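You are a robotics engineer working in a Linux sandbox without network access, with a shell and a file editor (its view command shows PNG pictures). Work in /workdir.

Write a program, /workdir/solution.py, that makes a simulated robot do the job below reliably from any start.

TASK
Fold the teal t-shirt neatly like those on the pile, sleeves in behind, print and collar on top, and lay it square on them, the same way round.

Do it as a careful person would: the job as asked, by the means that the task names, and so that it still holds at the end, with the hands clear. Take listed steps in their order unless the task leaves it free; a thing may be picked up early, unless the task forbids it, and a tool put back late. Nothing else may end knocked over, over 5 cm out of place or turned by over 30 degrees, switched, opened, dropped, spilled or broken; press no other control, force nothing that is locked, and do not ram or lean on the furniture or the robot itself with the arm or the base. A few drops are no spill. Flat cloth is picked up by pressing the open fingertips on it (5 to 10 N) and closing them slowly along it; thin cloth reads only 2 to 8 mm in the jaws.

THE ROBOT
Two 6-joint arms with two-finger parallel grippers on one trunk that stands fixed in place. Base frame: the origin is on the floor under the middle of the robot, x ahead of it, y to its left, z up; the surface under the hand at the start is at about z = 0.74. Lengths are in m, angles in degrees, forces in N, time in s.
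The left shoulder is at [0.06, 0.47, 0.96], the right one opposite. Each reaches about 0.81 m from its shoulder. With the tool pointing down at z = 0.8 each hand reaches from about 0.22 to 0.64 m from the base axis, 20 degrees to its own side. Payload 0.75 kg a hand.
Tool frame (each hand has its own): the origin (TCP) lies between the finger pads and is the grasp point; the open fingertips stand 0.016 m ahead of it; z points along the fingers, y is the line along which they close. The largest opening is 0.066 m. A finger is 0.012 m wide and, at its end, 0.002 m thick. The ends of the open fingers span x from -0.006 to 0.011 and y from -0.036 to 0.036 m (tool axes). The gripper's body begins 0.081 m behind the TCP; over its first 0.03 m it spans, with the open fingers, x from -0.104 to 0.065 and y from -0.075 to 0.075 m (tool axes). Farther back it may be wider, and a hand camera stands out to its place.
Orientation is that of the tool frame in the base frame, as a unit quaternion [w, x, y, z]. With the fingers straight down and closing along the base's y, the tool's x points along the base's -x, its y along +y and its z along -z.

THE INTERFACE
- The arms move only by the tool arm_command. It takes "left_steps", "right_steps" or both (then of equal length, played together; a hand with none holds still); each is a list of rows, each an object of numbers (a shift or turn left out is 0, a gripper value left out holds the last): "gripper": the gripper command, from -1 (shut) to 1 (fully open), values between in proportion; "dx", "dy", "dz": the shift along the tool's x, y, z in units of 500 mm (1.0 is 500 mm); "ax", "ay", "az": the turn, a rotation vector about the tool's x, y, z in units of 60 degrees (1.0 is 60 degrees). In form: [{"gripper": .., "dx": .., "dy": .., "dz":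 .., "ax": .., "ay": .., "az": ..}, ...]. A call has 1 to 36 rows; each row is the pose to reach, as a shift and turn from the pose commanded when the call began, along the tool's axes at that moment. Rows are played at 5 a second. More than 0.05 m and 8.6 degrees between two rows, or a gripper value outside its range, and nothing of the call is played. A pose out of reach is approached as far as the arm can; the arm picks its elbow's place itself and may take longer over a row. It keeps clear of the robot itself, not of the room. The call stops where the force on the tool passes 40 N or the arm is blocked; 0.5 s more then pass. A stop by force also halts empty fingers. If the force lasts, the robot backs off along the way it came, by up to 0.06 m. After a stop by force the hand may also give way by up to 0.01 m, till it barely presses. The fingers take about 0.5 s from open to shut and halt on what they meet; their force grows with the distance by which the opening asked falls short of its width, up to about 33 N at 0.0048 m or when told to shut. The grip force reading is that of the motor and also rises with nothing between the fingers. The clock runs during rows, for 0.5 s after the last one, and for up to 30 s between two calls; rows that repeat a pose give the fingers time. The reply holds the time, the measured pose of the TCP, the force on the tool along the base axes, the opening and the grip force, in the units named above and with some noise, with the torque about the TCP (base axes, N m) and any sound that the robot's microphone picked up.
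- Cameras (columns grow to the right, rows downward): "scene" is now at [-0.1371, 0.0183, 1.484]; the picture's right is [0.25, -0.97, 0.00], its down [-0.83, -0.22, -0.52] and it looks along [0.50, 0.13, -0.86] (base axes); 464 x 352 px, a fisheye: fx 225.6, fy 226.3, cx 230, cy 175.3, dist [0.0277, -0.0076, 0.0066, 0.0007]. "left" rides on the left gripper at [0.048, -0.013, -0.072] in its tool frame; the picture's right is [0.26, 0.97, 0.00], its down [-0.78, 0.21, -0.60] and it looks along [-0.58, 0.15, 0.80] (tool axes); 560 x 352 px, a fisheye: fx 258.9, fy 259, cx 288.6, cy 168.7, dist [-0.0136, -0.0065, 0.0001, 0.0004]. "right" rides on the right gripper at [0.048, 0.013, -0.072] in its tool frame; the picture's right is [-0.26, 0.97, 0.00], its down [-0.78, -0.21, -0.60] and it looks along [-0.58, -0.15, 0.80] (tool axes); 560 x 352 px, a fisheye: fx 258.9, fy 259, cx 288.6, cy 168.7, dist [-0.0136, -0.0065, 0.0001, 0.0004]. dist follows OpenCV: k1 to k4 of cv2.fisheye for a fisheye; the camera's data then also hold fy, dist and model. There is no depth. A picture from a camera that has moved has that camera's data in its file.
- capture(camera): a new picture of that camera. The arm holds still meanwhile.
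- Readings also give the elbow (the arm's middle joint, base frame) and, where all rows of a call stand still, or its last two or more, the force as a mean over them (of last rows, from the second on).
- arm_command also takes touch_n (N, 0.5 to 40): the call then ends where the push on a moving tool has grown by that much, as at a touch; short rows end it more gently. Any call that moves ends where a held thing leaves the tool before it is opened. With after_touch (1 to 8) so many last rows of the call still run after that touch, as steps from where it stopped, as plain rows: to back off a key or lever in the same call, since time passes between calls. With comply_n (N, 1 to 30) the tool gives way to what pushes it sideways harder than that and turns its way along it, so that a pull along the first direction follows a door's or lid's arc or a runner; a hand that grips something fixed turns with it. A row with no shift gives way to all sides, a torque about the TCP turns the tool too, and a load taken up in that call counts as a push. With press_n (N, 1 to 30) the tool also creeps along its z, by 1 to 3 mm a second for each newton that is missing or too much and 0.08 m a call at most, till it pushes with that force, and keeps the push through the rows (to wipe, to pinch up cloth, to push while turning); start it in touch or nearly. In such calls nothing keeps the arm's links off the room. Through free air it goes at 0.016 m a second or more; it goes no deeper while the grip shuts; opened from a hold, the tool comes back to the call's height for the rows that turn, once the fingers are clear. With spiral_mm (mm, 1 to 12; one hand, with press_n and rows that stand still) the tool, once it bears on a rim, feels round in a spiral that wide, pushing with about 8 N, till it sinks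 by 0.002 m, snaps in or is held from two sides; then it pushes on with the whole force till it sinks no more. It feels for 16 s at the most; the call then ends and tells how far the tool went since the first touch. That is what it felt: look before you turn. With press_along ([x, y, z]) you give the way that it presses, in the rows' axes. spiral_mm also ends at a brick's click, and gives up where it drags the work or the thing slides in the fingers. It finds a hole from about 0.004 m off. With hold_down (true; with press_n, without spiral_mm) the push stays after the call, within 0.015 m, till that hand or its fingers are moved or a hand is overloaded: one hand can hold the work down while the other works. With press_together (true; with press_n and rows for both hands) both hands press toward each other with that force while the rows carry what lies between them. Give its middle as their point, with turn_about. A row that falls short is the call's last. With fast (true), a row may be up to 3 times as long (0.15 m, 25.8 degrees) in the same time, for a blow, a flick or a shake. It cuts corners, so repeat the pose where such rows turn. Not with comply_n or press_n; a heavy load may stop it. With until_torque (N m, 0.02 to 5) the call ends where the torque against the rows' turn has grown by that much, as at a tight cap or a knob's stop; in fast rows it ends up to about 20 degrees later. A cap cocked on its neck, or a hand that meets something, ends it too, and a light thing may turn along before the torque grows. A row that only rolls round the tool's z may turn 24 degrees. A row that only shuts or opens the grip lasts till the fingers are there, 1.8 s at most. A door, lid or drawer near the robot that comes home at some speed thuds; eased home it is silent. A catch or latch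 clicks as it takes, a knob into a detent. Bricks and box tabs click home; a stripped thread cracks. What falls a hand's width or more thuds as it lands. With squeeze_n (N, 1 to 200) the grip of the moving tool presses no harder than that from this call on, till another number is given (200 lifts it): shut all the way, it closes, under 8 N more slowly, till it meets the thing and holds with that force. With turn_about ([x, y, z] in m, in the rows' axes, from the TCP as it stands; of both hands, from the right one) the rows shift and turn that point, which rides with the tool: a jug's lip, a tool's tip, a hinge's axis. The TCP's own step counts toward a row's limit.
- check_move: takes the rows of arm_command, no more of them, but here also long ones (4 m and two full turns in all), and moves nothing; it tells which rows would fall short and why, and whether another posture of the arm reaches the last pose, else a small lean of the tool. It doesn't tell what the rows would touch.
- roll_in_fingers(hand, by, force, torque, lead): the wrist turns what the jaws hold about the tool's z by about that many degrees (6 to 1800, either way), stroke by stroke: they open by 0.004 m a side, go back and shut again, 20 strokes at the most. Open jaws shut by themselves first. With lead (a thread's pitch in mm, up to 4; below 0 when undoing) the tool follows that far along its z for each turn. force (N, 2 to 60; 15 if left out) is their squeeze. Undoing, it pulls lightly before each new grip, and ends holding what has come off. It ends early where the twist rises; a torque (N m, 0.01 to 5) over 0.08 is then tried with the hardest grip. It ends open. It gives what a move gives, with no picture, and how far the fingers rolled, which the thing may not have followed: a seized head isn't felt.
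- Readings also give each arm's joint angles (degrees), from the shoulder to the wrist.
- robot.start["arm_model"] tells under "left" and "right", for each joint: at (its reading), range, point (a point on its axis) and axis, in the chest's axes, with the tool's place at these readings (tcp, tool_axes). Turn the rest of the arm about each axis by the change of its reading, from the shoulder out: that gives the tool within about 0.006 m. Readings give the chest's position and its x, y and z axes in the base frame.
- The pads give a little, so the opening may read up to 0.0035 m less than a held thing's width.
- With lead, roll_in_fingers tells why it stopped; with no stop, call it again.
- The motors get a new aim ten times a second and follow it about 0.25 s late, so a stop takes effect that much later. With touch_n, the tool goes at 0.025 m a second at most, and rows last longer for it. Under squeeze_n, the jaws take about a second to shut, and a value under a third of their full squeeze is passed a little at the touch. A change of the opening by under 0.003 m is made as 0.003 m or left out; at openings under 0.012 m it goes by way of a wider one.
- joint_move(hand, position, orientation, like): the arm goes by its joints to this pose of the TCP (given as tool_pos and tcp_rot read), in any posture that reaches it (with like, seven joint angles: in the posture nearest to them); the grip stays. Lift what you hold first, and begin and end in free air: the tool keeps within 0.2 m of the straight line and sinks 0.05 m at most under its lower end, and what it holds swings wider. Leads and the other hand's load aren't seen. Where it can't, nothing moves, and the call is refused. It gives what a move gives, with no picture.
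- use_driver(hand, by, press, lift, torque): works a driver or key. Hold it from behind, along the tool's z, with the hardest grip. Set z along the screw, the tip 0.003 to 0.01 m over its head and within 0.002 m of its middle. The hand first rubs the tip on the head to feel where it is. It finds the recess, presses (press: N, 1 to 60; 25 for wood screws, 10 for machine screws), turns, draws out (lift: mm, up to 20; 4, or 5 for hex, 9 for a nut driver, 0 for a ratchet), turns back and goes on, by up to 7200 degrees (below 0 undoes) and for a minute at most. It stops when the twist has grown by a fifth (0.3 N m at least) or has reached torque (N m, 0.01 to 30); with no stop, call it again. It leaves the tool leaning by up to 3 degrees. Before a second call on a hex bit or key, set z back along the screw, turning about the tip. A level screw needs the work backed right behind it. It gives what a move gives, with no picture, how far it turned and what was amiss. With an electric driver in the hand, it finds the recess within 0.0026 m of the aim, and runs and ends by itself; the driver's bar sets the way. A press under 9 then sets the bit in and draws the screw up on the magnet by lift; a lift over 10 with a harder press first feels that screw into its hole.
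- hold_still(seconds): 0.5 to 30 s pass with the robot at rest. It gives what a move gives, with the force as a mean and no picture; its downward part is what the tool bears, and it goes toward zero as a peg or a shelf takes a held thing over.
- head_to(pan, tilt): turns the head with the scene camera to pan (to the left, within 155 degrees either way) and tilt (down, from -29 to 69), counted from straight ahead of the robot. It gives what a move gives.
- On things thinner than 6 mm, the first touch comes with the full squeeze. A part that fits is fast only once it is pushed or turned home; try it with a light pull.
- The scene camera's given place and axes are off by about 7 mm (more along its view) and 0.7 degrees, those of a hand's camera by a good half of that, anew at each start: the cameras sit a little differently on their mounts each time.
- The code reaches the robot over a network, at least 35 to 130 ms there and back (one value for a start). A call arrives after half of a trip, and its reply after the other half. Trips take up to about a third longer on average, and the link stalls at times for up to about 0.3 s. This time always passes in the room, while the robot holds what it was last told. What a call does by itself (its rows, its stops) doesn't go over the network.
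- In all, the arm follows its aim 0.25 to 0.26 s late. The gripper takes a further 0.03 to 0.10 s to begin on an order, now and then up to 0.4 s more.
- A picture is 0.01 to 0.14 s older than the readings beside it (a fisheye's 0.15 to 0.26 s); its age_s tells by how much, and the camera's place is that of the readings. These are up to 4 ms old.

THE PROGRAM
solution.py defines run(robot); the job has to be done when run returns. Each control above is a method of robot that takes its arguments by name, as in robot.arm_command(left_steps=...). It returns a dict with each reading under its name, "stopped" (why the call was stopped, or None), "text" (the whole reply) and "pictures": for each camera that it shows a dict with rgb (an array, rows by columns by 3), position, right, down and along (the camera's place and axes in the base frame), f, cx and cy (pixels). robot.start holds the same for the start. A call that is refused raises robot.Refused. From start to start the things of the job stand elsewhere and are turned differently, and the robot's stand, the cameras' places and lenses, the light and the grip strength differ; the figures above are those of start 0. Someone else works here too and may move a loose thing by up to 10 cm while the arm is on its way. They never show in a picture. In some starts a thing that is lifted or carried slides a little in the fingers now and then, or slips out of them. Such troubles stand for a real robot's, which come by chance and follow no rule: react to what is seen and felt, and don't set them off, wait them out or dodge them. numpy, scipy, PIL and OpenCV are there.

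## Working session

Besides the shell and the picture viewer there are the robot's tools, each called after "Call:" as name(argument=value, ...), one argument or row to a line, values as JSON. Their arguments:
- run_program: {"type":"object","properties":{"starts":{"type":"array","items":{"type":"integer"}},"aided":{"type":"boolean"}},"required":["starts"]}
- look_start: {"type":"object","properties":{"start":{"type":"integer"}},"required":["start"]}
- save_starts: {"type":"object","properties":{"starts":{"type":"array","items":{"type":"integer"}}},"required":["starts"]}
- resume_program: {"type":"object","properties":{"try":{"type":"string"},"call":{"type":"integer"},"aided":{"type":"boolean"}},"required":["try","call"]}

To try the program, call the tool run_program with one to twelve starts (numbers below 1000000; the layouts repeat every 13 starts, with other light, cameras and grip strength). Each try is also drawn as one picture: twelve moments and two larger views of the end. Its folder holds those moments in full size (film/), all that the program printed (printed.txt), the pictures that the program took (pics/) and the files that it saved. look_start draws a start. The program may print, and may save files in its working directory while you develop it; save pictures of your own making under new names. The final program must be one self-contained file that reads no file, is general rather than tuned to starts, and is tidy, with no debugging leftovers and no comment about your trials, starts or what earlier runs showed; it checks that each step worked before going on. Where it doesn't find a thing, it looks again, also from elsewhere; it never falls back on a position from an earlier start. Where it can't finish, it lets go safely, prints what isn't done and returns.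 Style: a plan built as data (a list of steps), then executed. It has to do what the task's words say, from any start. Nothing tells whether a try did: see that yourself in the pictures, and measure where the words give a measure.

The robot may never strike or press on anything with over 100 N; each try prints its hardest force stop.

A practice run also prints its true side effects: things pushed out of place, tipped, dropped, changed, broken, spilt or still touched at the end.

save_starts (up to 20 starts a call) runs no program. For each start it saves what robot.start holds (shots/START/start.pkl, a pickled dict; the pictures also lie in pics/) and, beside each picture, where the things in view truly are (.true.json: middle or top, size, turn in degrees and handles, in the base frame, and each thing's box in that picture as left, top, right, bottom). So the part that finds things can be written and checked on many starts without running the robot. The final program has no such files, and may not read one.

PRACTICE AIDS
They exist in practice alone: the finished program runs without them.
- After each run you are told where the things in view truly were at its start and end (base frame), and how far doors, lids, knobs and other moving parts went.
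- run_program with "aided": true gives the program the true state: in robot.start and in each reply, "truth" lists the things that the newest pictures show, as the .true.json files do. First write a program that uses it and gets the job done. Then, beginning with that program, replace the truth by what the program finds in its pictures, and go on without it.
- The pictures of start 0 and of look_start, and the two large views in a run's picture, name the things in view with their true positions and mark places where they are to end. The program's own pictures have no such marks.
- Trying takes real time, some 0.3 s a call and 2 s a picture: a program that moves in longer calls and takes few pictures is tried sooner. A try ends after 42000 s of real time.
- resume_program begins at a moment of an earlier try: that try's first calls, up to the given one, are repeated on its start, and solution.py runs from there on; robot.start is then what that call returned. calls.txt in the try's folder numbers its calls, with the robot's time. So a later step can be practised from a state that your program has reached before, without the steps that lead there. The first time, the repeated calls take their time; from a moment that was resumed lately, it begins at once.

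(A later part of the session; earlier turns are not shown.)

```bash
cd /workdir/dev; cat p3_steps.py
```

```text
# ---------------------------------------------------------------- the job

SIDES = {"left": 1, "right": -1}
HEAD_POSES = ((-10, 52), (-24, 48), (6, 48))
TRIES = 4
MOVED_AREA = 0.0005
STRAY_AREA = 0.003
SLIGHT_PLEAT = 0.016
LARGEST_PACKET = 0.225
RIM_SCALE = 0.994
TURNING_LAG = 0.022


@dataclass(frozen=True)
class Bite:
    """A way to pinch: the opening, how far a hand draws in and eases off as it shuts, the least it holds."""
    opening: float
    draw: float = 0.0
    ease: float = 0.0
    least: float = 0.0012


@dataclass(frozen=True)
class Spot:
    """Where the shirt has to lie, how nearly, and the holds (u, v, the hand's yaw on it) to slide it by."""
    centre: np.ndarray
    yaw: float
    margin: float
    holds: dict
    opening: float = 0.04

    def has(self, shirt):
        return np.linalg.norm(shirt.centre - self.centre) < self.margin and abs(shirt.yaw - self.yaw) < 11


FLAT_BITE = Bite(0.036, least=0.0022)
EDGE_BITE = Bite(0.04, draw=0.013)
SHOULDER_BITE = Bite(0.055, draw=0.01, ease=0.003, least=0.0022)
CORNER_BITE = Bite(WIDE, draw=0.012, ease=0.003, least=0.0035)

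SIDEWAYS = Spot(np.array([0.46, 0.02]), 91, 0.05, {"left": (0.27, 0.122, -40), "right": (0.075, -0.09, -30)})
LAID_OVER = Spot(np.array([0.515, 0.017]), 90, 0.05, {"left": (0.30, 0.0, -180), "right": (0.07, 0.0, 0)})
COLLAR_NEAR = Spot(np.array([0.435, 0.0]), 180, 0.027,
                   {"left": (0.32, -0.05, -270), "right": (0.10, 0.045, -126)})

# The right hand with its camera looking down on the origin.
CAMERA_DOWN = Pose(np.array([0.012, -0.034]), 0.33, 110, 52 * heading(290), WIDE)

# Turning the shirt: the centres that it passes, and the share of the turn that is done there.
TURN_WAY = (((0.45, 0.11), 0.05), ((0.475, 0.095), 0.45))

# Laying the shirt over: where it is pinched (u, v), and where the fingertips go (x, height).
FLIP_COLLAR, FLIP_HEM = (0.335, 0.090), (0.035, 0.095)
FLIP_WAY = ((0.235, 0.32), (0.255, 0.305), (0.28, 0.28), (0.32, 0.225), (0.345, 0.205),
            (0.43, 0.15), (0.57, 0.025), (0.59, 0.003))

# Folding: how far each hand rolls either way, the arc's height over its span, and where the pinched
# cuff and hem corner go (u, distance from the first fold) or the shoulders (past the hem, aside).
SIDE_ROLL, SIDE_ARC = 70, 0.425
CUFF_GOAL, HEM_GOAL = (0.312, 0.083), (0.023, 0.161)
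HALF_ROLL, HALF_ARC = 56, 0.25
SHOULDER_U, SHOULDER_GOAL = 0.348, (-0.012, 0.013)

# Drawing the packet on to the pile: the way's angle to the pile's axis, and the corner's height.
DRAW_ANGLE, DRAW_HEIGHT = 51, 0.15


class Job:
    """What is known of the shirt and the pile, and the actions that change it.

    An action returns the shirt as it should lie afterwards; a check looks whether it does.
    """

    def __init__(self, robot):
        self.robot = robot
        self.troubles = (Trouble, robot.Refused)
        self.arms = Arms(robot)
        self.correction = np.zeros(6)
        self.waiting = {}
        self.watchful = True
        self.head = self.view = self.shirt_view = None
        self.shirt = self.pile = self.pattern = self.turned_by = None

    def carry_out(self, step):
        """Do a step and check it; after a trouble, try anew if the shirt still has the shape it had."""
        self.watchful = True
        for tries_left in reversed(range(TRIES)):
            waiting = self.waiting
            try:
                if step.spot:
                    self.fetch(step.spot)
                expected = step.action(self)
                self.park(step.waiting)
                self.from_any_side(step.check, expected)
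                return
            except self.troubles as trouble:
                if not tries_left or self.pile is None:
                    raise
                print(f"Could not {step.what}: {trouble}. Trying again.")
                self.let_go()
                self.park(waiting)
                self.from_any_side(Job.see_again, self.shirt)

    def fetch(self, find_spot):
        """Slide the shirt to its spot if it lies elsewhere."""
        for _ in range(2):
            spot = find_spot(self)
            if not spot.has(self.shirt):
                expected = self.slide_to(spot)
                self.park(self.waiting)
                self.from_any_side(Job.see_again, expected)

    # ------------------------------------------------------------ looking

    def look(self, camera="scene"):
        picture = self.robot.capture(camera=camera)["pictures"][camera]
        return View(Camera(picture, self.correction if camera == "scene" else np.zeros(6)))

    def correct_camera(self, shift):
        self.correction[:3] += shift
        self.view = View(Camera(self.view.camera.picture, self.correction))

    def from_any_side(self, check, expected):
        """Make a check in a new picture; if it fails, turn the head and look again."""
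        for pose in HEAD_POSES:
            if pose != self.head:
                self.robot.head_to(pan=pose[0], tilt=pose[1])
                self.head = pose
            try:
                self.view = self.look()
                return check(self, expected)
            except Trouble:
                if pose == HEAD_POSES[-1]:
                    raise

    def see_shirt(self, expected):
        self.shirt_view = self.view.without(self.pile, 0.016)
        self.shirt = self.shirt_view.fit(expected, expected.yaw + np.arange(-32, 33, 8))

    def see_pile(self):
        """Find the pile by its outline, and which way round it lies by its print."""
        view = self.view.without(self.shirt, 0.01)
        rough = view.search(PILE, range(-45, 45, 9))
        _, yaw = view.find_print(self.pattern, rough.centre, PILE_HEIGHT)
        self.pile = view.fit(PILE, [yaw])

    def see_both(self, expected):
        self.see_shirt(expected)
        self.see_pile()

    def see_again(self, expected):
        """Find the shirt anew, and the pile too unless an arm hides it."""
        self.see_shirt(expected)
        with suppress(Trouble):
            self.see_pile()

    def see_everything(self, expected):
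        """Find the shirt, whose size tells how far the camera's height is off, its print and the pile."""
        view = self.view
        shirt = view.fit(expected, range(-180, 180, 12))
        scale = view.refine(replace(shirt, scale=RIM_SCALE, free=(("scale",),))).scale
        self.correct_camera([0, 0, (view.camera.position[2] - TABLE_Z) * (RIM_SCALE / scale - 1)])
        shirt = self.shirt = self.view.fit(expected, [shirt.yaw])
        self.pattern = self.view.ink_patch(shirt.at(PRINT_U, 0), shirt.yaw, 0.002, PRINT_SIZE)
        self.see_pile()

    def see_turned(self, expected):
        """The hands turned the shirt about a known point, which tells how far the camera is off."""
        self.see_shirt(expected)
        miss = self.shirt.centre - expected.centre
        if np.linalg.norm(miss) > 0.06 or abs(self.shirt.yaw - expected.yaw) > 20:
            raise Trouble("the shirt did not go with the hands")
        gain = np.eye(2) - turn([0, 0, self.turned_by])[:2, :2]
        self.correct_camera([*-np.linalg.solve(gain.T @ gain + 0.04 * np.eye(2), gain.T @ miss), 0])
        self.see_shirt(expected)

    def deepest_pleat(self):
        """The length of cloth that a pleat takes up, and the v of the side where that is most."""
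        return max((self.shirt_view.shortfall(self.shirt, v), v) for v in (-0.1, 0.1))

    def see_smooth(self, expected):
        self.see_shirt(expected)
        if self.deepest_pleat()[0] > 1.5 * SLIGHT_PLEAT:
            raise Trouble("a pleat is left")

    def print_error(self, view):
        """How far the print on top of the pile lies from where it belongs, and how far it is turned."""
        goal = self.pile.centre + PILE_PRINT * self.pile.up
        centre, yaw = view.find_print(self.pattern, goal, PILE_HEIGHT + PACKET_HEIGHT)
        return centre - goal, wrap(yaw - self.pile.yaw)

    def see_on_pile(self, expected):
        """No cloth lies beside the pile, the print is square on it, and from above nothing sticks out."""
        if self.view.without(expected, 0.03).cloth.sum() * MAP_STEP ** 2 > STRAY_AREA:
            raise Trouble("cloth lies beside the pile")
        shift, angle = self.print_error(self.view)
        if np.linalg.norm(shift) > 0.035 or abs(angle) > 17:
            raise Trouble("the shirt does not lie square on the pile")
        self.park({"right": CAMERA_DOWN.but(self.pile.centre)})
        if self.look("right").extent(PILE_HEIGHT + PACKET_HEIGHT) > LARGEST_PACKET:
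            raise Trouble("cloth sticks out of the pile")

    # ------------------------------------------------------------ handling cloth

    def park(self, poses):
        """Lift the hands and take them to where they hide nothing."""
        self.waiting, aims = poses, self.arms.aim
        for _ in range(2):
            with self.else_let_go():
                lifted = {hand: aims[hand].but(height=max(aims[hand].height, 0.1)) for hand in poses}
                return self.arms.move(lifted, poses, step=0.048)
        raise Trouble("the hands cannot get clear")

    def let_go(self):
        """Open the fingers where they are, then lift them."""
        for hand, pose in self.arms.aim.items():
            opened = pose.but(opening=max(pose.opening, 0.04))
            lifted = opened.but(height=max(pose.height, 0.15))
            with suppress(*self.troubles):
                self.arms.move({hand: opened}, {hand: opened}, {hand: lifted})

    @contextmanager
    def else_let_go(self):
        """For moves that only leave the cloth: if one is stopped, let go where the hands are and go on."""
        try:
            yield
        except Trouble:
            self.let_go()

    def hover(self, poses):
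        """Bring the hands close over the cloth, and see that it still lies where it did."""
        poses = {hand: within_reach(hand, pose, level=True) for hand, pose in poses.items()}
        self.arms.move(each(poses, rise=0.09), each(poses, rise=0.018))
        if self.watchful and self.look().change_since(self.view) > MOVED_AREA:
            self.watchful = False
            raise Trouble("something has been moved")
        return poses

    def press(self, poses, force):
        """Lower the hovering fingertips till they press with that force; returns the poses told."""
        arms = self.arms
        idle = {hand: np.clip(arms.push(hand), 2, 5) for hand in poses}
        poses = {hand: pose.but(np.clip(pose.place - arms.measured(hand).place, -0.008, 0.008), -0.004)
                 for hand, pose in poses.items()}
        for _ in range(8):
            arms.move(poses, step=0.015)
            lacking = {hand: force + idle[hand] - arms.push(hand) for hand in poses}
            if max(lacking.values()) < 1.5:
                return poses
            poses = {hand: pose.but(rise=-np.clip(lacking[hand] / ARM_STIFFNESS, 0, 0.004))
                     for hand, pose in poses.items()}
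        raise Trouble("the fingers do not meet the table")

    def pinch(self, poses, bite):
        """Pinch up the cloth; returns the poses at which the shut fingers touch the table."""
        arms, held, centre = self.arms, {}, self.shirt.centre
        poses = self.hover(each(poses, opening=bite.opening))
        middle = np.mean([pose.place for pose in poses.values()], axis=0) if len(poses) > 1 else centre
        draws = {hand: bite.draw * unit(middle - pose.place) for hand, pose in poses.items()}
        for force in (6.5, 8, 9):
            pressed = self.press(poses, force)
            floors = {hand: arms.measured(hand).height for hand in poses}
            shut = {hand: pose.but(draws[hand], bite.ease, opening=0) for hand, pose in pressed.items()}
            with suppress(Trouble):
                arms.move(shut, step=0.004)
            for hand in shut:
                if bite.least < arms.width(hand) < THICKEST_BITE:
                    held[hand] = poses.pop(hand).but(draws[hand], height=floors[hand], opening=0)
            if not poses:
                return held
            arms.move(each(poses, rise=0.004), each(poses, rise=0.04))
            poses = {hand: pose.but(0.006 * unit(centre - pose.place)) for hand, pose in poses.items()}
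            arms.move(each(poses, rise=0.018))
        raise Trouble("the fingers do not catch the cloth")

    def carry(self, held, stages):
        """Carry pinched cloth through the stages; after a stop, to the nearer end of the way."""
        try:
            self.arms.move(*stages, step=0.03)
        except Trouble:
            way = [held, *stages]
            gaps = [np.linalg.norm(stage["right"].tip - self.arms.aim["right"].tip) for stage in way]
            reached = np.argmin(gaps)
            if reached < len(stages) / 2:
                self.arms.move(*way[max(reached - 1, 0)::-1], step=0.03)
                raise
            self.arms.move(*way[reached:], step=0.03)

    def fold_over(self, held, ends, arc, opening):
        """Carry pinched cloth along arcs to the end poses, let it go and stroke its edge flat."""
        heights = {hand: arc * np.linalg.norm(ends[hand].place - pose.place) for hand, pose in held.items()}
        stages = [{hand: pose.toward(ends[hand], (1 - np.cos(angle)) / 2)
                             .but(rise=0.003 + heights[hand] * np.sin(angle)) for hand, pose in held.items()}
                  for angle in np.linspace(0, np.pi, 11)[1:]]
        self.carry(held, stages)
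        opened = each(stages[-1], opening=opening)
        stroked = {hand: pose.but(0.011 * heading(pose.yaw + 90 * SIDES[hand]))
                   for hand, pose in opened.items()}
        with self.else_let_go():
            self.arms.move(opened, stroked, step=0.02)
            self.arms.move(each(stroked, rise=0.06), step=0.02)

    def slide_to(self, spot, by_way_of=()):
        """Press on the shirt and slide it to a spot, by way of other centres and yaws.

        Two hands part a little as they go, which keeps the cloth between them taut.
        """
        start = last = self.shirt

        def hands_on(shirt, spread, heights):
            poses = {}
            for hand, (u, v, hand_yaw) in spot.holds.items():
                place = shirt.centre + (shirt.at(u, v) - shirt.centre) * (1 + spread)
                pose = Pose(place, heights[hand], shirt.yaw + hand_yaw, opening=spot.opening)
                poses[hand] = within_reach(hand, pose, level=True)
            return poses

        shirts = []
        for centre, yaw in (*by_way_of, (spot.centre, spot.yaw + TURNING_LAG * (spot.yaw - start.yaw))):
            shift, angle = centre - last.centre, yaw - last.yaw
            count = int(np.ceil(max(abs(angle) / 14, np.linalg.norm(shift) / 0.07, 1)))
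            shirts += [start.moved(last.centre + shift * share, last.yaw + angle * share)
                       for share in np.linspace(0, 1, count + 1)[1:]]
            last = shirts[-1]
        pressed = self.press(self.hover(hands_on(start, 0, dict.fromkeys(spot.holds, 0.002))), 4.5)
        heights = {hand: pose.height + 0.002 for hand, pose in pressed.items()}
        spreads = np.linspace(0.03, 0.06, len(shirts) + 1)[1:]
        stages = [hands_on(shirt, spread, heights) for shirt, spread in zip(shirts, spreads)]
        try:
            self.arms.move(*stages)
        finally:
            self.shirt = replace(start, yaw=self.arms.aim["right"].yaw - spot.holds["right"][2])
        return last

    def lengthwise_grips(self, collar, hem, lean=0):
        """Both hands at places near collar and hem, closing across the shirt and leaning inward."""
        shirt = self.shirt
        return {"left": Pose(collar, 0, shirt.yaw - 180, -lean * shirt.up),
                "right": Pose(hem, 0, shirt.yaw, lean * shirt.up)}

    # ------------------------------------------------------------ the actions

    def expect_flat_shirt(self):
        return FLAT

    def turn_shirt(self):
        """Draw the shirt to the left, then turn it, so that no part is pushed ahead of the hands."""
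        self.turned_by = SIDEWAYS.yaw - self.shirt.yaw
        way = [(np.array(centre), self.shirt.yaw + share * self.turned_by) for centre, share in TURN_WAY]
        return self.slide_to(SIDEWAYS, way)

    def smooth_out(self):
        """If turning has left a pleat, stroke collar and hem apart along the side where it is deepest."""
        shirt = self.shirt
        depth, v = self.deepest_pleat()
        if depth > SLIGHT_PLEAT:
            grips = self.lengthwise_grips(shirt.at(0.30, v), shirt.at(0.07, v), 24)
            pressed = self.press(self.hover(each(grips, rise=0.002)), 4.5)
            parted = {hand: pose.but(SIDES[hand] * (depth / 2 + 0.012) * shirt.up, 0.002)
                      for hand, pose in pressed.items()}
            self.arms.move(parted, step=0.015)
        return shirt

    def flip_over(self):
        """Lift the near fold line till the shirt hangs, and lay it down print under, side on top."""
        shirt = self.shirt
        held = self.pinch(self.lengthwise_grips(shirt.at(*FLIP_COLLAR), shirt.at(*FLIP_HEM), 24), FLAT_BITE)
        span = np.linalg.norm(held["left"].place - held["right"].place) + 0.004
        middle = (held["left"].place + held["right"].place) / 2

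        def at(x, rise):
            return {hand: pose.but(place=np.array([x, middle[1] + SIDES[hand] * span / 2]), rise=rise)
                    for hand, pose in held.items()}

        stages = [each(held, rise=0.03), at(middle[0] - 0.02, 0.17), *(at(x, rise) for x, rise in FLIP_WAY)]
        self.carry(held, stages)
        opened = each(stages[-1], opening=0.05)
        with self.else_let_go():
            self.arms.move(opened, each(opened, rise=0.06), step=0.03)
        return ONE_SIDE_IN.moved((FLIP_WAY[-1][0] - HALF_WIDTH, shirt.y), 90)

    def fold_side(self):
        """Fold the near side in by its sleeve and hem; the hands roll so that the bites turn over."""
        shirt, view = self.shirt, self.shirt_view
        up, across = shirt.up, shirt.across
        sleeve = view.corner(shirt.at(*SLEEVE_TIP), across + 0.3 * up)
        cuff = view.edge(sleeve + 0.02 * up - 0.035 * across, up) - 0.012 * up
        hem = view.corner(shirt.at(*HEM_CORNER), across - up) + 0.01 * up - 0.018 * across
        grips = {hand: pose.but(yaw=pose.yaw - SIDES[hand] * SIDE_ROLL)
                 for hand, pose in self.lengthwise_grips(cuff, hem).items()}
        held, ends = self.pinch(grips, EDGE_BITE), {}
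        for hand, (u, gap) in zip(HANDS, (CUFF_GOAL, HEM_GOAL)):
            pose, side = held[hand], SIDES[hand]
            ends[hand] = pose.but(place=shirt.at(u, shirt.side(-1, u) + gap),
                                  yaw=pose.yaw + 2 * SIDE_ROLL * side, lean=-20 * side * up)
        self.fold_over(held, ends, SIDE_ARC, 0.035)
        return STRIP.moved(shirt.centre, shirt.yaw)

    def turn_strip(self):
        shirt = self.shirt
        halfway = (shirt.centre + COLLAR_NEAR.centre) / 2 + [0.008, -0.01], (shirt.yaw + COLLAR_NEAR.yaw) / 2
        return self.slide_to(COLLAR_NEAR, [halfway])

    def fold_half(self):
        """Fold the shoulders over to the hem, so low that the sleeves have no room to swing out."""
        shirt, grips, ends = self.shirt, {}, {}
        for hand, side in SIDES.items():
            inward = side * shirt.across
            edge = self.shirt_view.edge(shirt.at(0.33, shirt.side(-side, 0.33)), -inward)
            place = edge + (SHOULDER_U - 0.33) * shirt.up + 0.014 * inward
            grips[hand] = Pose(place, 0.002, shirt.yaw - 180 - (90 + HALF_ROLL) * side, 26 * inward)
        held = self.pinch(grips, SHOULDER_BITE)
        past_hem, aside = SHOULDER_GOAL
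        travel = -(SHOULDER_U - shirt.bottom + past_hem) * shirt.up - aside * shirt.across
        for hand, side in SIDES.items():
            pose, inward = held[hand], side * shirt.across
            ends[hand] = pose.but(travel - 0.012 * inward, 0.012, yaw=pose.yaw + 2 * HALF_ROLL * side,
                                  lean=35 * inward - 10 * shirt.up)
        self.fold_over(held, ends, HALF_ARC, 0.025)
        return replace(PACKET.moved(shirt.at(0.09, 0), shirt.yaw - 180), left=shirt.left, right=shirt.right)

    def spot_by_pile(self):
        """Where the packet's diagonal points at the pile's middle, along the way that it is drawn."""
        pile = self.pile
        centre = pile.centre + PILE_MIDDLE * pile.up + 0.315 * heading(pile.yaw + DRAW_ANGLE - 2)
        holds = {"right": (self.shirt.bottom + 0.075, 0, 25)}
        return Spot(centre, pile.yaw + DRAW_ANGLE - 44, 0.02, holds, WIDE)

    def bring_to_pile(self):
        return self.slide_to(self.spot_by_pile())

    def draw_on_pile(self):
        """Scoop up the packet's nearest corner and draw it over the pile, the last bit by sight."""
        pile, shirt = self.pile, self.shirt
        inward, back = heading(shirt.yaw + 42), heading(pile.yaw + DRAW_ANGLE)
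        corner = shirt.at(shirt.bottom, -shirt.right)
        place = self.shirt_view.corner(corner, -inward, beyond=0.008) + 0.008 * heading(shirt.yaw + 75)
        held = self.pinch({"right": Pose(place, 0.003, bearing(inward) - 90, 20 * inward)}, CORNER_BITE)
        pile_corner = pile.centre - 0.075 * pile.up - (shirt.right + 0.014) * pile.across
        goal = pile_corner + ((held["right"].place - corner) @ inward) * heading(pile.yaw + 42)
        short = {"right": Pose(goal + 0.023 * back, PILE_HEIGHT + 0.028, pile.yaw - 45, opening=0)}
        self.carry(held, [each(held, height=0.04), each(held, height=DRAW_HEIGHT),
                          each(short, shift=0.055 * back, height=DRAW_HEIGHT), short])
        lacking = 0.026
        with suppress(Trouble):
            lacking = (lacking + 0.002 + np.clip(self.print_error(self.look())[0] @ back, -0.01, 0.06)) / 2
        end = each(short, shift=-lacking * back, rise=-0.012)
        with self.else_let_go():
            self.arms.move(end, step=0.012)
            self.arms.move(each(end, opening=0.03), each(end, opening=0.03, height=0.16))
        return replace(pile, heights=(0.012, PILE_HEIGHT + PACKET_HEIGHT))


# ---------------------------------------------------------------- the plan

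@dataclass(frozen=True)
class Step:
    """An action, where the hands wait after it, the check that it worked, and where it needs the shirt."""
    what: str
    action: Callable
    waiting: dict
    check: Callable
    spot: Callable = None


def beside(left_yaw, right_yaw):
    return {"left": Pose(np.array([0.36, 0.31]), 0.15, left_yaw),
            "right": Pose(np.array([0.40, -0.25]), 0.17, right_yaw)}


def past_pile(left_yaw, right_yaw):
    return {**beside(left_yaw, right_yaw), "right": Pose(np.array([0.33, -0.52]), 0.2, right_yaw)}


ASTRIDE = {hand: Pose(np.array([0.42, 0.2 * side]), 0.12, -90 * side, (0, -25 * side))
           for hand, side in SIDES.items()}

PLAN = [
    Step("find the shirt and the pile", Job.expect_flat_shirt, past_pile(-35, -20), Job.see_everything),
    Step("turn the shirt sideways", Job.turn_shirt, beside(-90, 90), Job.see_turned),
    Step("smooth it out", Job.smooth_out, beside(-90, 90), Job.see_smooth),
    Step("turn it over, one side in", Job.flip_over, beside(-90, 90), Job.see_shirt, lambda _: SIDEWAYS),
    Step("fold the other side in", Job.fold_side, beside(-181, -36), Job.see_shirt, lambda _: LAID_OVER),
    Step("turn its collar toward the robot", Job.turn_strip, ASTRIDE, Job.see_shirt, lambda _: LAID_OVER),
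    Step("fold it in half", Job.fold_half, past_pile(-90, 20), Job.see_both, lambda _: COLLAR_NEAR),
    Step("slide it up to the pile", Job.bring_to_pile, past_pile(-90, -30), Job.see_both),
    Step("lay it on the pile", Job.draw_on_pile, past_pile(-90, -30), Job.see_on_pile, Job.spot_by_pile),
]


def run(robot):
    job = Job(robot)
    for number, step in enumerate(PLAN):
        try:
            job.carry_out(step)
        except job.troubles as trouble:
            job.let_go()
            print(f"Stopped: {trouble}. Not done: {'; '.join(left.what for left in PLAN[number:])}.")
            return
    print("The shirt lies folded on the pile.")
```

```bash
cd /workdir/dev; cat p1_vision.py; cat wdev.py v0.py
```

```text
# ---------------------------------------------------------------- shapes

def clip_polygon(points, inside):
    """The part of a polygon where the linear function inside is positive."""
    kept = []
    for a, b in zip(points, np.roll(points, -1, axis=0)):
        fa, fb = inside(a), inside(b)
        if fa >= 0:
            kept.append(a)
        if fa * fb < 0:
            kept.append(a + (b - a) * fa / (fa - fb))
    return np.array(kept)


def distance_to_outline(points, polygon):
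    sides = np.roll(polygon, -1, axis=0) - polygon
    offsets = points[:, None] - polygon
    along = np.clip((offsets * sides).sum(2) / ((sides ** 2).sum(1) + 1e-12), 0, 1)
    return np.linalg.norm(offsets - along[..., None] * sides, axis=2).min(1)


@dataclass(frozen=True)
class Shirt:
    """A shirt on the table: its place, its folds (none by default) and its rim's heights.

    Each entry of free names fields that vary together when the shape is fitted to a picture;
    most_wrong is the area (m2) by which the cloth may differ from the shape.
    """
    x: float = 0.0
    y: float = 0.0
    yaw: float = 0.0
    left: float = 0.3
    right: float = 0.3
    left_flare: float = 0.0
    right_flare: float = 0.0
    length: float = SHIRT_LENGTH
    scale: float = 1.0
    heights: tuple = (0.002,)
    half_outline: tuple = SHIRT_LEFT_HALF
    free: tuple = ()
    most_wrong: float = 0.005

    @property
    def centre(self):
        return np.array([self.x, self.y])

    @property
    def up(self):
        return heading(self.yaw)

    @property
    def across(self):
        return heading(self.yaw + 90)

    @property
    def bottom(self):
        return SHIRT_LENGTH - self.length

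    def at(self, u, v):
        along = u - SHIRT_LENGTH + self.length / 2
        return self.centre + self.scale * (self.up * along + self.across * v)

    def side(self, sign, u):
        """v of the left (sign 1) or right (sign -1) fold at u."""
        width, flare = (self.left, self.left_flare) if sign > 0 else (self.right, self.right_flare)
        return sign * (width + flare * (u - SHIRT_LENGTH + self.length / 2))

    def moved(self, centre, yaw):
        return replace(self, x=centre[0], y=centre[1], yaw=yaw)

    def outline(self):
        points = np.array([*self.half_outline, *((u, -v) for u, v in self.half_outline[::-1])])
        points[points[:, 0] == 0, 0] = min(self.bottom, 0)
        points = clip_polygon(points, lambda p: self.side(1, p[0]) - p[1])
        points = clip_polygon(points, lambda p: p[1] - self.side(-1, p[0]))
        points = clip_polygon(points, lambda p: p[0] - self.bottom)
        return np.array([self.at(u, v) for u, v in points])


FLAT = Shirt(most_wrong=0.02)
ONE_SIDE_IN = Shirt(right=HALF_WIDTH, heights=(0.005,), free=(("right",), ("right_flare",)))
STRIP = Shirt(left=HALF_WIDTH, right=HALF_WIDTH, heights=(0.008,),
              free=(("left", "right"), ("left_flare", "right_flare"), ("length",)))
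PACKET = Shirt(left=HALF_WIDTH, right=HALF_WIDTH, length=0.185, heights=(0.006, 0.018),
               half_outline=((0.0, 0.15), (SHIRT_LENGTH, 0.15)), free=(("left", "right"), ("length",)))
PILE = Shirt(left=0.085, right=0.085, length=0.18, heights=(0.012, PILE_HEIGHT - 0.01))


# ---------------------------------------------------------------- seeing

MAP_ORIGIN = np.array([0.20, -0.74])
MAP_SIZE = (370, 620)
MAP_STEP = 0.002
LEAST_SEEN = 0.5
LEAST_LIKENESS = 0.4


class Camera:
    """The fisheye of one picture, with a correction (shift, turn) of its given pose."""

    def __init__(self, picture, correction):
        self.picture = picture
        self.position = np.array(picture["position"]) + correction[:3]
        axes = np.array([picture[name] for name in ("right", "down", "along")])
        self.axes = axes @ turn(correction[3:]).T

    def project(self, points):
        x, y, z = np.moveaxis((points - self.position) @ self.axes.T, -1, 0)
        radius = np.hypot(x, y) + 1e-12
        angle = np.arctan2(radius, z)
        pic = self.picture
        scale = angle * np.polyval([*pic["dist"][::-1], 1], angle ** 2) / radius
        return np.stack([pic["cx"] + pic["f"] * scale * x, pic["cy"] + pic["fy"] * scale * y], -1)

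    def sample(self, points):
        pixels = self.project(points).astype(np.float32)
        return cv2.remap(np.float32(self.picture["rgb"]), pixels, None, cv2.INTER_CUBIC)


def disc(radius):
    size = 2 * round(radius / MAP_STEP) + 1
    return cv2.getStructuringElement(cv2.MORPH_ELLIPSE, (size, size))


def grown(mask, radius):
    """A mask of the map grown by radius, or shrunk if that is negative."""
    operation = cv2.dilate if radius > 0 else cv2.erode
    return operation(np.uint8(mask), disc(abs(radius))) > 0


def large_parts(mask, area):
    _, labels, stats, _ = cv2.connectedComponentsWithStats(np.uint8(mask))
    return mask & (stats[labels, cv2.CC_STAT_AREA] * MAP_STEP ** 2 > area)


def map_points(mask):
    return MAP_ORIGIN + np.argwhere(mask)[:, ::-1] * MAP_STEP


class View:
    """A picture redrawn as a map of the table: where there is cloth, print and bare table."""

    def __init__(self, camera):
        self.camera = camera
        x, y = np.meshgrid(*(MAP_ORIGIN[i] + MAP_STEP * np.arange(MAP_SIZE[i]) for i in (0, 1)))
        rgb = camera.sample(np.dstack([x, y, np.full_like(x, TABLE_Z)]))
        red, green, blue = np.moveaxis(rgb, -1, 0)
        tealish = (green > 1.4 * red + 8) & (abs(blue - green) < 0.3 * green)
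        woody = (red > 1.1 * blue) & (green > np.percentile(green, 45))
        if min(tealish.sum(), woody.sum()) < 1000:
            raise Trouble("no teal cloth is in view")
        colours = np.array([np.median(rgb[tealish], axis=0), np.median(rgb[woody], axis=0)])
        teal, wood = np.moveaxis(rgb @ np.linalg.pinv(colours), -1, 0)
        bluish = blue * colours[0, 1] > 1.3 * green * colours[0, 2]
        plain = large_parts(grown((teal > np.maximum(3 * wood, 0.2)) & ~bluish, -0.002), 0.001)
        self.cloth = binary_fill_holes(grown(plain, 0.01) & (teal > np.maximum(wood, 0.2)))
        self.bare = large_parts((wood > np.maximum(teal, 0.4)) & ~self.cloth, 0.008)
        self.ink = np.clip(wood - 0.12, 0, 1) * ~grown(self.bare, 0.008)
        self.rim_mask = self.cloth & grown(~self.cloth, 0.002) & grown(self.bare, 0.006)

    @property
    def rim(self):
        return map_points(self.rim_mask)

    def without(self, shirt, margin):
        """The same view with nothing seen at and about a shape."""
        view, keep = copy(self), ~grown(self.mask(shirt), margin)
        view.cloth, view.bare, view.rim_mask = self.cloth & keep, self.bare & keep, self.rim_mask & keep
        return view

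    def on_map(self, points, height):
        """Where points at a height over the table appear on the map."""
        eye = self.camera.position
        return eye[:2] + (points - eye[:2]) * (eye[2] - TABLE_Z) / (eye[2] - TABLE_Z - height)

    def silhouette(self, shirt):
        outline = shirt.outline()
        levels = [self.on_map(outline, height) for height in shirt.heights]
        if len(levels) == 1:
            return levels[0]
        points = np.vstack(levels)
        return points[cv2.convexHull(np.float32(points), returnPoints=False)[:, 0]]

    def mask(self, shirt):
        corners = np.int32((self.silhouette(shirt) - MAP_ORIGIN) / MAP_STEP * 16)
        return cv2.fillPoly(np.zeros(MAP_SIZE[::-1], np.uint8), [corners], 1, shift=4) > 0

    def search(self, shirt, yaws):
        """The place and yaw at which the shape best covers cloth and leaves the table bare."""
        def coarse(image):
            return cv2.resize(np.float32(image), None, fx=0.25, fy=0.25, interpolation=cv2.INTER_AREA)

        evidence = coarse(np.float32(self.cloth) - self.bare)
        middle = np.array(MAP_SIZE) // 8
        start = MAP_ORIGIN + middle * 4 * MAP_STEP
        found = []
        for yaw in yaws:
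            inside = self.mask(shirt.moved(start, yaw))
            pattern = coarse(2.0 * inside - grown(inside, 0.03))
            score = cv2.filter2D(evidence, -1, pattern, anchor=tuple(middle.tolist()),
                                 borderType=cv2.BORDER_CONSTANT)
            _, best, _, place = cv2.minMaxLoc(score)
            found.append((best, shirt.moved(MAP_ORIGIN + np.array(place) * 4 * MAP_STEP, yaw)))
        return max(found, key=lambda item: item[0])[1]

    def refine(self, shirt):
        """Fit the shape to the cloth's rim."""
        groups = [("x",), ("y",), ("yaw",), *shirt.free]
        spread = np.array([0.05, 0.05, 20] + [0.2 if "flare" in g[0] else 0.03 for g in shirt.free])

        def varied(changes):
            values = {name: getattr(shirt, name) + change
                      for group, change in zip(groups, changes * spread) for name in group}
            return replace(shirt, **values)

        rim, changes = self.rim, np.zeros(len(groups))
        for reach, softness in ((0.035, 0.008), (0.015, 0.003)):
            near = rim[distance_to_outline(rim, self.silhouette(varied(changes))) < reach][::2]
            changes = least_squares(
                lambda c: np.append(distance_to_outline(near, self.silhouette(varied(c))), 0.005 * c),
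                changes, bounds=(-1, 1), loss="cauchy", f_scale=softness, xtol=1e-3, max_nfev=25).x
        return varied(changes)

    def misfit(self, shirt):
        """Share of the shape that is seen as cloth, and the area (m2) lacking or sticking out."""
        inside = self.mask(shirt)
        lacking = grown(inside, -0.012) & self.bare
        _, pieces = cv2.connectedComponents(np.uint8(self.cloth))
        joined = np.isin(pieces, pieces[inside]) & (pieces > 0)
        beyond = joined & ~grown(inside, 0.014)
        seen = (inside & self.cloth).sum() / max(inside.sum(), 1)
        return seen, (lacking.sum() + beyond.sum()) * MAP_STEP ** 2

    def fit(self, shirt, yaws):
        """The shape where it is seen; where its width is free, other widths are tried as well."""
        for change in (0, -0.02, 0.02) if shirt.free else (0,):
            guess = replace(shirt, **{name: getattr(shirt, name) + change
                                      for group in shirt.free[:1] for name in group})
            found = self.refine(self.search(guess, yaws))
            seen, wrong = self.misfit(found)
            if seen > LEAST_SEEN and wrong < shirt.most_wrong:
                return found
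        raise Trouble("the cloth is not seen in the shape that it should have")

    def corner(self, near, direction, beyond=0.04):
        """The point of the cloth's rim about a place that lies farthest in a direction."""
        offsets = self.rim - near
        points = self.rim[(np.linalg.norm(offsets, axis=1) < 0.04) & (offsets @ direction < beyond)]
        if len(points) < 10:
            return near
        reach = points @ direction
        return points[reach > reach.max() - 0.003].mean(0)

    def edge(self, near, direction):
        """The point of the cloth's rim that lies from a place in a direction, or just behind it."""
        offsets = self.rim - near
        ahead, aside = offsets @ direction, offsets @ heading(bearing(direction) + 90)
        close = (abs(ahead) < 0.03) & (abs(aside) < 0.008)
        return near + direction * (np.median(ahead[close]) if close.any() else 0)

    def shortfall(self, shirt, v):
        """How much shorter than the shape the cloth is, from hem to shoulder, about the line at v."""
        band = replace(shirt, length=shirt.length + 0.08, half_outline=((0.0, 0.015), (SHIRT_LENGTH, 0.015)))
        band = self.mask(band.moved(shirt.centre + v * shirt.across, shirt.yaw))
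        return shirt.length * (1 - (band & self.cloth).sum() / (band & self.mask(shirt)).sum())

    def extent(self, height):
        """The longer side of the smallest rectangle round the largest piece of cloth, at that height."""
        pieces, _ = cv2.findContours(np.uint8(self.cloth), cv2.RETR_EXTERNAL, cv2.CHAIN_APPROX_SIMPLE)
        _, sides, _ = cv2.minAreaRect(max(pieces, key=cv2.contourArea))
        return max(sides) * MAP_STEP * (1 - height / (self.camera.position[2] - TABLE_Z))

    def change_since(self, earlier):
        """The area (m2) that has turned from cloth to bare table, or back."""
        gone = grown(earlier.cloth, -0.008) & self.bare
        come = grown(earlier.bare, -0.008) & self.cloth
        return (gone | come).sum() * MAP_STEP ** 2

    def ink_patch(self, centre, yaw, height, size):
        """A square of the print's map at a height; rows run along the yaw, columns across it."""
        steps = np.arange(-size / 2, size / 2 + 1e-6, MAP_STEP)
        points = centre + steps[:, None, None] * heading(yaw) + steps[:, None] * heading(yaw + 90)
        cells = (self.on_map(points, height) - MAP_ORIGIN) / MAP_STEP
        return cv2.remap(np.float32(self.ink), np.float32(cells), None, cv2.INTER_LINEAR)

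    def find_print(self, pattern, near, height):
        """The middle and yaw of the print that lies about a place, at that height."""
        def match(yaw):
            patch = self.ink_patch(near, yaw, height, PRINT_SIZE + 0.14)
            _, score, _, place = cv2.minMaxLoc(cv2.matchTemplate(patch, pattern, cv2.TM_CCOEFF_NORMED))
            across, up = np.array(place) * MAP_STEP - 0.07
            return score, yaw, near + up * heading(yaw) + across * heading(yaw + 90)

        _, rough, _ = max(map(match, range(-180, 180, 8)))
        score, yaw, centre = max(map(match, range(rough - 7, rough + 8)))
        if score < LEAST_LIKENESS:
            raise Trouble("the print is not seen")
        return centre, yaw


import json,traceback
def note(*a):
    with open('log.txt','a') as f:
        print(*[(f"xy=({x.x:.3f},{x.y:.3f}) yaw={x.yaw:.1f} l={x.left:.3f} r={x.right:.3f} fl={x.left_flare:.3f} fr={x.right_flare:.3f} len={x.length:.3f}" if isinstance(x,Shirt) else np.round(x,4) if isinstance(x,(tuple,np.ndarray)) else x) for x in a],file=f)
class Spy:
    def __init__(s,r): s.r=r; s.start=r.start; s.Refused=r.Refused; s.truth=[]; s.n={'scene':0,'right':0,'left':0}; s.tag='look'
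    def __getattr__(s,k): return getattr(s.r,k)
    def capture(s,camera):
        o=s.r.capture(camera=camera); s.truth=o.get('truth',[]); s.n[camera]+=1; note('PIC',camera,s.n[camera],s.tag); s.tag='look'
        for t in s.truth:
            if t['name']=='teal t-shirt' and camera=='scene': note('TRUTH',t['own_corners'],t['neck'],'top',t['top_z'],'corners',t['corners'],'mid',t['centre'],'open',t['lies_open'])
        F=[(*t['centre'],t['yaw']+90) for t in sorted(s.truth,key=lambda t:-t['centre'][2]) if t['name'].startswith('folded')]
        if F: note('TOP',*F)
        if F and 'pile' not in s.n and F[0][2]>0.78: s.n['pile']=1; note('PILE',F[0][0],F[0][1],F[0][3])
        return o
def _wrap(cls,name,before=None,after=None):
    f=getattr(cls,name)
    def g(s,*a,**k):
        if before: before(s,*a,**k)
        try: r=f(s,*a,**k)
        except Exception as e:
            note('EXC',name,str(e)[-150:]); raise
        if after: after(s,r,*a,**k)
        return r
    setattr(cls,name,g)
_play=Arms.play
def play(s,rows):
    opens=any(s.aim[h].opening==0 and rows[-1][h].opening>0 for h in rows[0]); shuts=any(s.aim[h].opening>0 and rows[-1][h].opening==0 for h in rows[0])
    if opens: snap(s.robot,'scene','held')
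    try:
        _play(s,rows)
    finally:
        note(f" t={s.reply['time_s']:.1f}",*[f"{h[0]} aim={np.round(rows[-1][h].place,3)} h={rows[-1][h].height:.3f} err={np.round((s.measured(h).tip-rows[-1][h].tip)*1000).astype(int)} Fz={s.reply[h+'_contact_force'][2]} w={s.reply[h+'_width']} g={s.reply[h+'_grasp_force']}" for h in rows[0]])
Arms.play=play; STEP=[None]
def snap(robot,cam,tag): robot.tag=tag; robot.capture(camera=cam)
_wrap(Job,'carry_out',before=lambda s,step:(note('==',step.action.__name__),STEP.__setitem__(0,step.action.__name__)),after=lambda s,r,step:note('DONE',s.shirt,'| pile',s.pile,'cor',s.correction[:2],'dz',round(s.correction[2],4),*getattr(s,'error',())))
_wrap(Job,'hover',before=lambda s,p:setattr(s.robot,'tag','hover'))
_wrap(View,'misfit',after=lambda s,r,shirt:note('fit',shirt,r))
_wrap(View,'change_since',after=lambda s,r,e:note('change',round(r,5)))
_wrap(View,'corner',after=lambda s,r,near,d,**k:note('corner',r,r-near))
_wrap(View,'find_print',after=lambda s,r,*a:note('print',*r))
_wrap(Job,'print_error',after=lambda s,r,v:note('perr',*r))
_wrap(View,'edge',after=lambda s,r,near,d:note('edge',r,round(float((r-near)@d),4)))
_wrap(Job,'carry'); _wrap(Job,'slide_to'); _wrap(Job,'pinch')
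_wrap(Job,'deepest_pleat',after=lambda s,r:note('pleat',r))
SPOT=[]
def overview(job,tag):
    SPOT.append(job.pile.centre+0.012*job.pile.up)
    yaw=110; p=Pose(np.zeros(2),0,yaw,heading(yaw+180)*52,WIDE); cam=p.tcp+p.axes@np.array([0.048,0.013,-0.072])
    job.arms.move({'right':p.but(shift=SPOT[0]-cam[:2]+[-0.025,0],height=0.82+0.34-cam[2])},step=0.045)
    snap(job.robot,'right',tag)
_bp=Job.bring_to_pile
def bring_to_pile(job):
    if not SPOT: overview(job,'before'); job.park(job.waiting)
    return _bp(job)
PLAN[-2]=replace(PLAN[-2],action=bring_to_pile)
JOBS=[]
_wrap(Job,'__init__',after=lambda s,r,robot:JOBS.append(s))
def layout(robot):
    T=[t for t in robot.start['truth'] if t['name']=='teal t-shirt'][0]
    LAY=[(0.423,0.035),(0.453,0.061),(0.423,0.016),(0.474,-0.041),(0.495,-0.087),(0.484,0.015),(0.426,-0.061),(0.441,-0.047),(0.433,-0.077),(0.433,-0.076),(0.428,0.04),(0.502,-0.089),(0.401,0.07)]
    return int(np.argmin([np.hypot(T['centre'][0]-a,T['centre'][1]-b) for a,b in LAY]))
_run=run
def run(robot):
    k=layout(robot); variant(k); note('variant',k)
    _run(Spy(robot))
    if STEP[0]=='draw_on_pile': overview(JOBS[-1],'final')
def variant(k): pass
```

```bash
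cd /workdir; ls; ls dev | head -150; diff dev/old27/p3_steps.py dev/p3_steps.py; diff dev/old27/p2_motion.py dev/p2_motion.py
```

```text
dev
pics
runs
shots
solution.py
start0
all.png
an.py
ca.py
cat.py
cl.py
cu.py
cu2.py
dr.py
du.py
e1.py
e2.py
e3.py
e4.py
e5.py
e6.py
e7.py
ends.txt
fin.py
fin2.py
fu.py
geo.py
hf.py
hp.py
hs.py
hw.py
lib0.py
log.txt
mk.sh
mock.py
mock2.py
multi.py
nk.py
old12
old14
old15
old16
old18
old19
old20
old24
old25
old27
ou.py
p0_head.py
p1_vision.py
p2_motion.py
p3_old_tuck.py
p3_steps.py
pe.py
pf.py
pk.py
pl.py
pl2.py
pl3.py
reach.py
sc.py
sc2.py
sheet.py
sl.py
st.py
su.py
sv.py
t.png
t2.png
t3.png
t4.png
t5.png
tab.py
tc.py
tcol.py
tf.py
tfin.py
tfin2.py
tl.py
tm.py
tm2.py
tmask.py
to.py
to2.py
tops.py
tp.py
tp2.py
tq.py
tv1.py
tv2.py
tw.py
v0.py
v10.py
v13.py
v14.py
v15.py
v16.py
v17.py
v18.py
v19.py
v20.py
v21.py
v22.py
v25.py
v26.py
v33.py
w10.py
w9.py
wbase.py
wd.py
wdev.py
x1.py
439c439
<         pile_corner = pile.centre - 0.071 * pile.up - (shirt.right + 0.014) * pile.across
---
>         pile_corner = pile.centre - 0.075 * pile.up - (shirt.right + 0.014) * pile.across
444c444
<         lacking = 0.028
---
>         lacking = 0.026
446c446
<             lacking = np.clip(self.print_error(self.look())[0] @ back, 0, 0.05)
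---
>             lacking = (lacking + 0.002 + np.clip(self.print_error(self.look())[0] @ back, -0.01, 0.06)) / 2
11a12
> SQUEEZE = 12
118c119
<         self.reply = self.robot.arm_command(**steps)
---
>         self.reply = self.robot.arm_command(**steps, squeeze_n=SQUEEZE)
```

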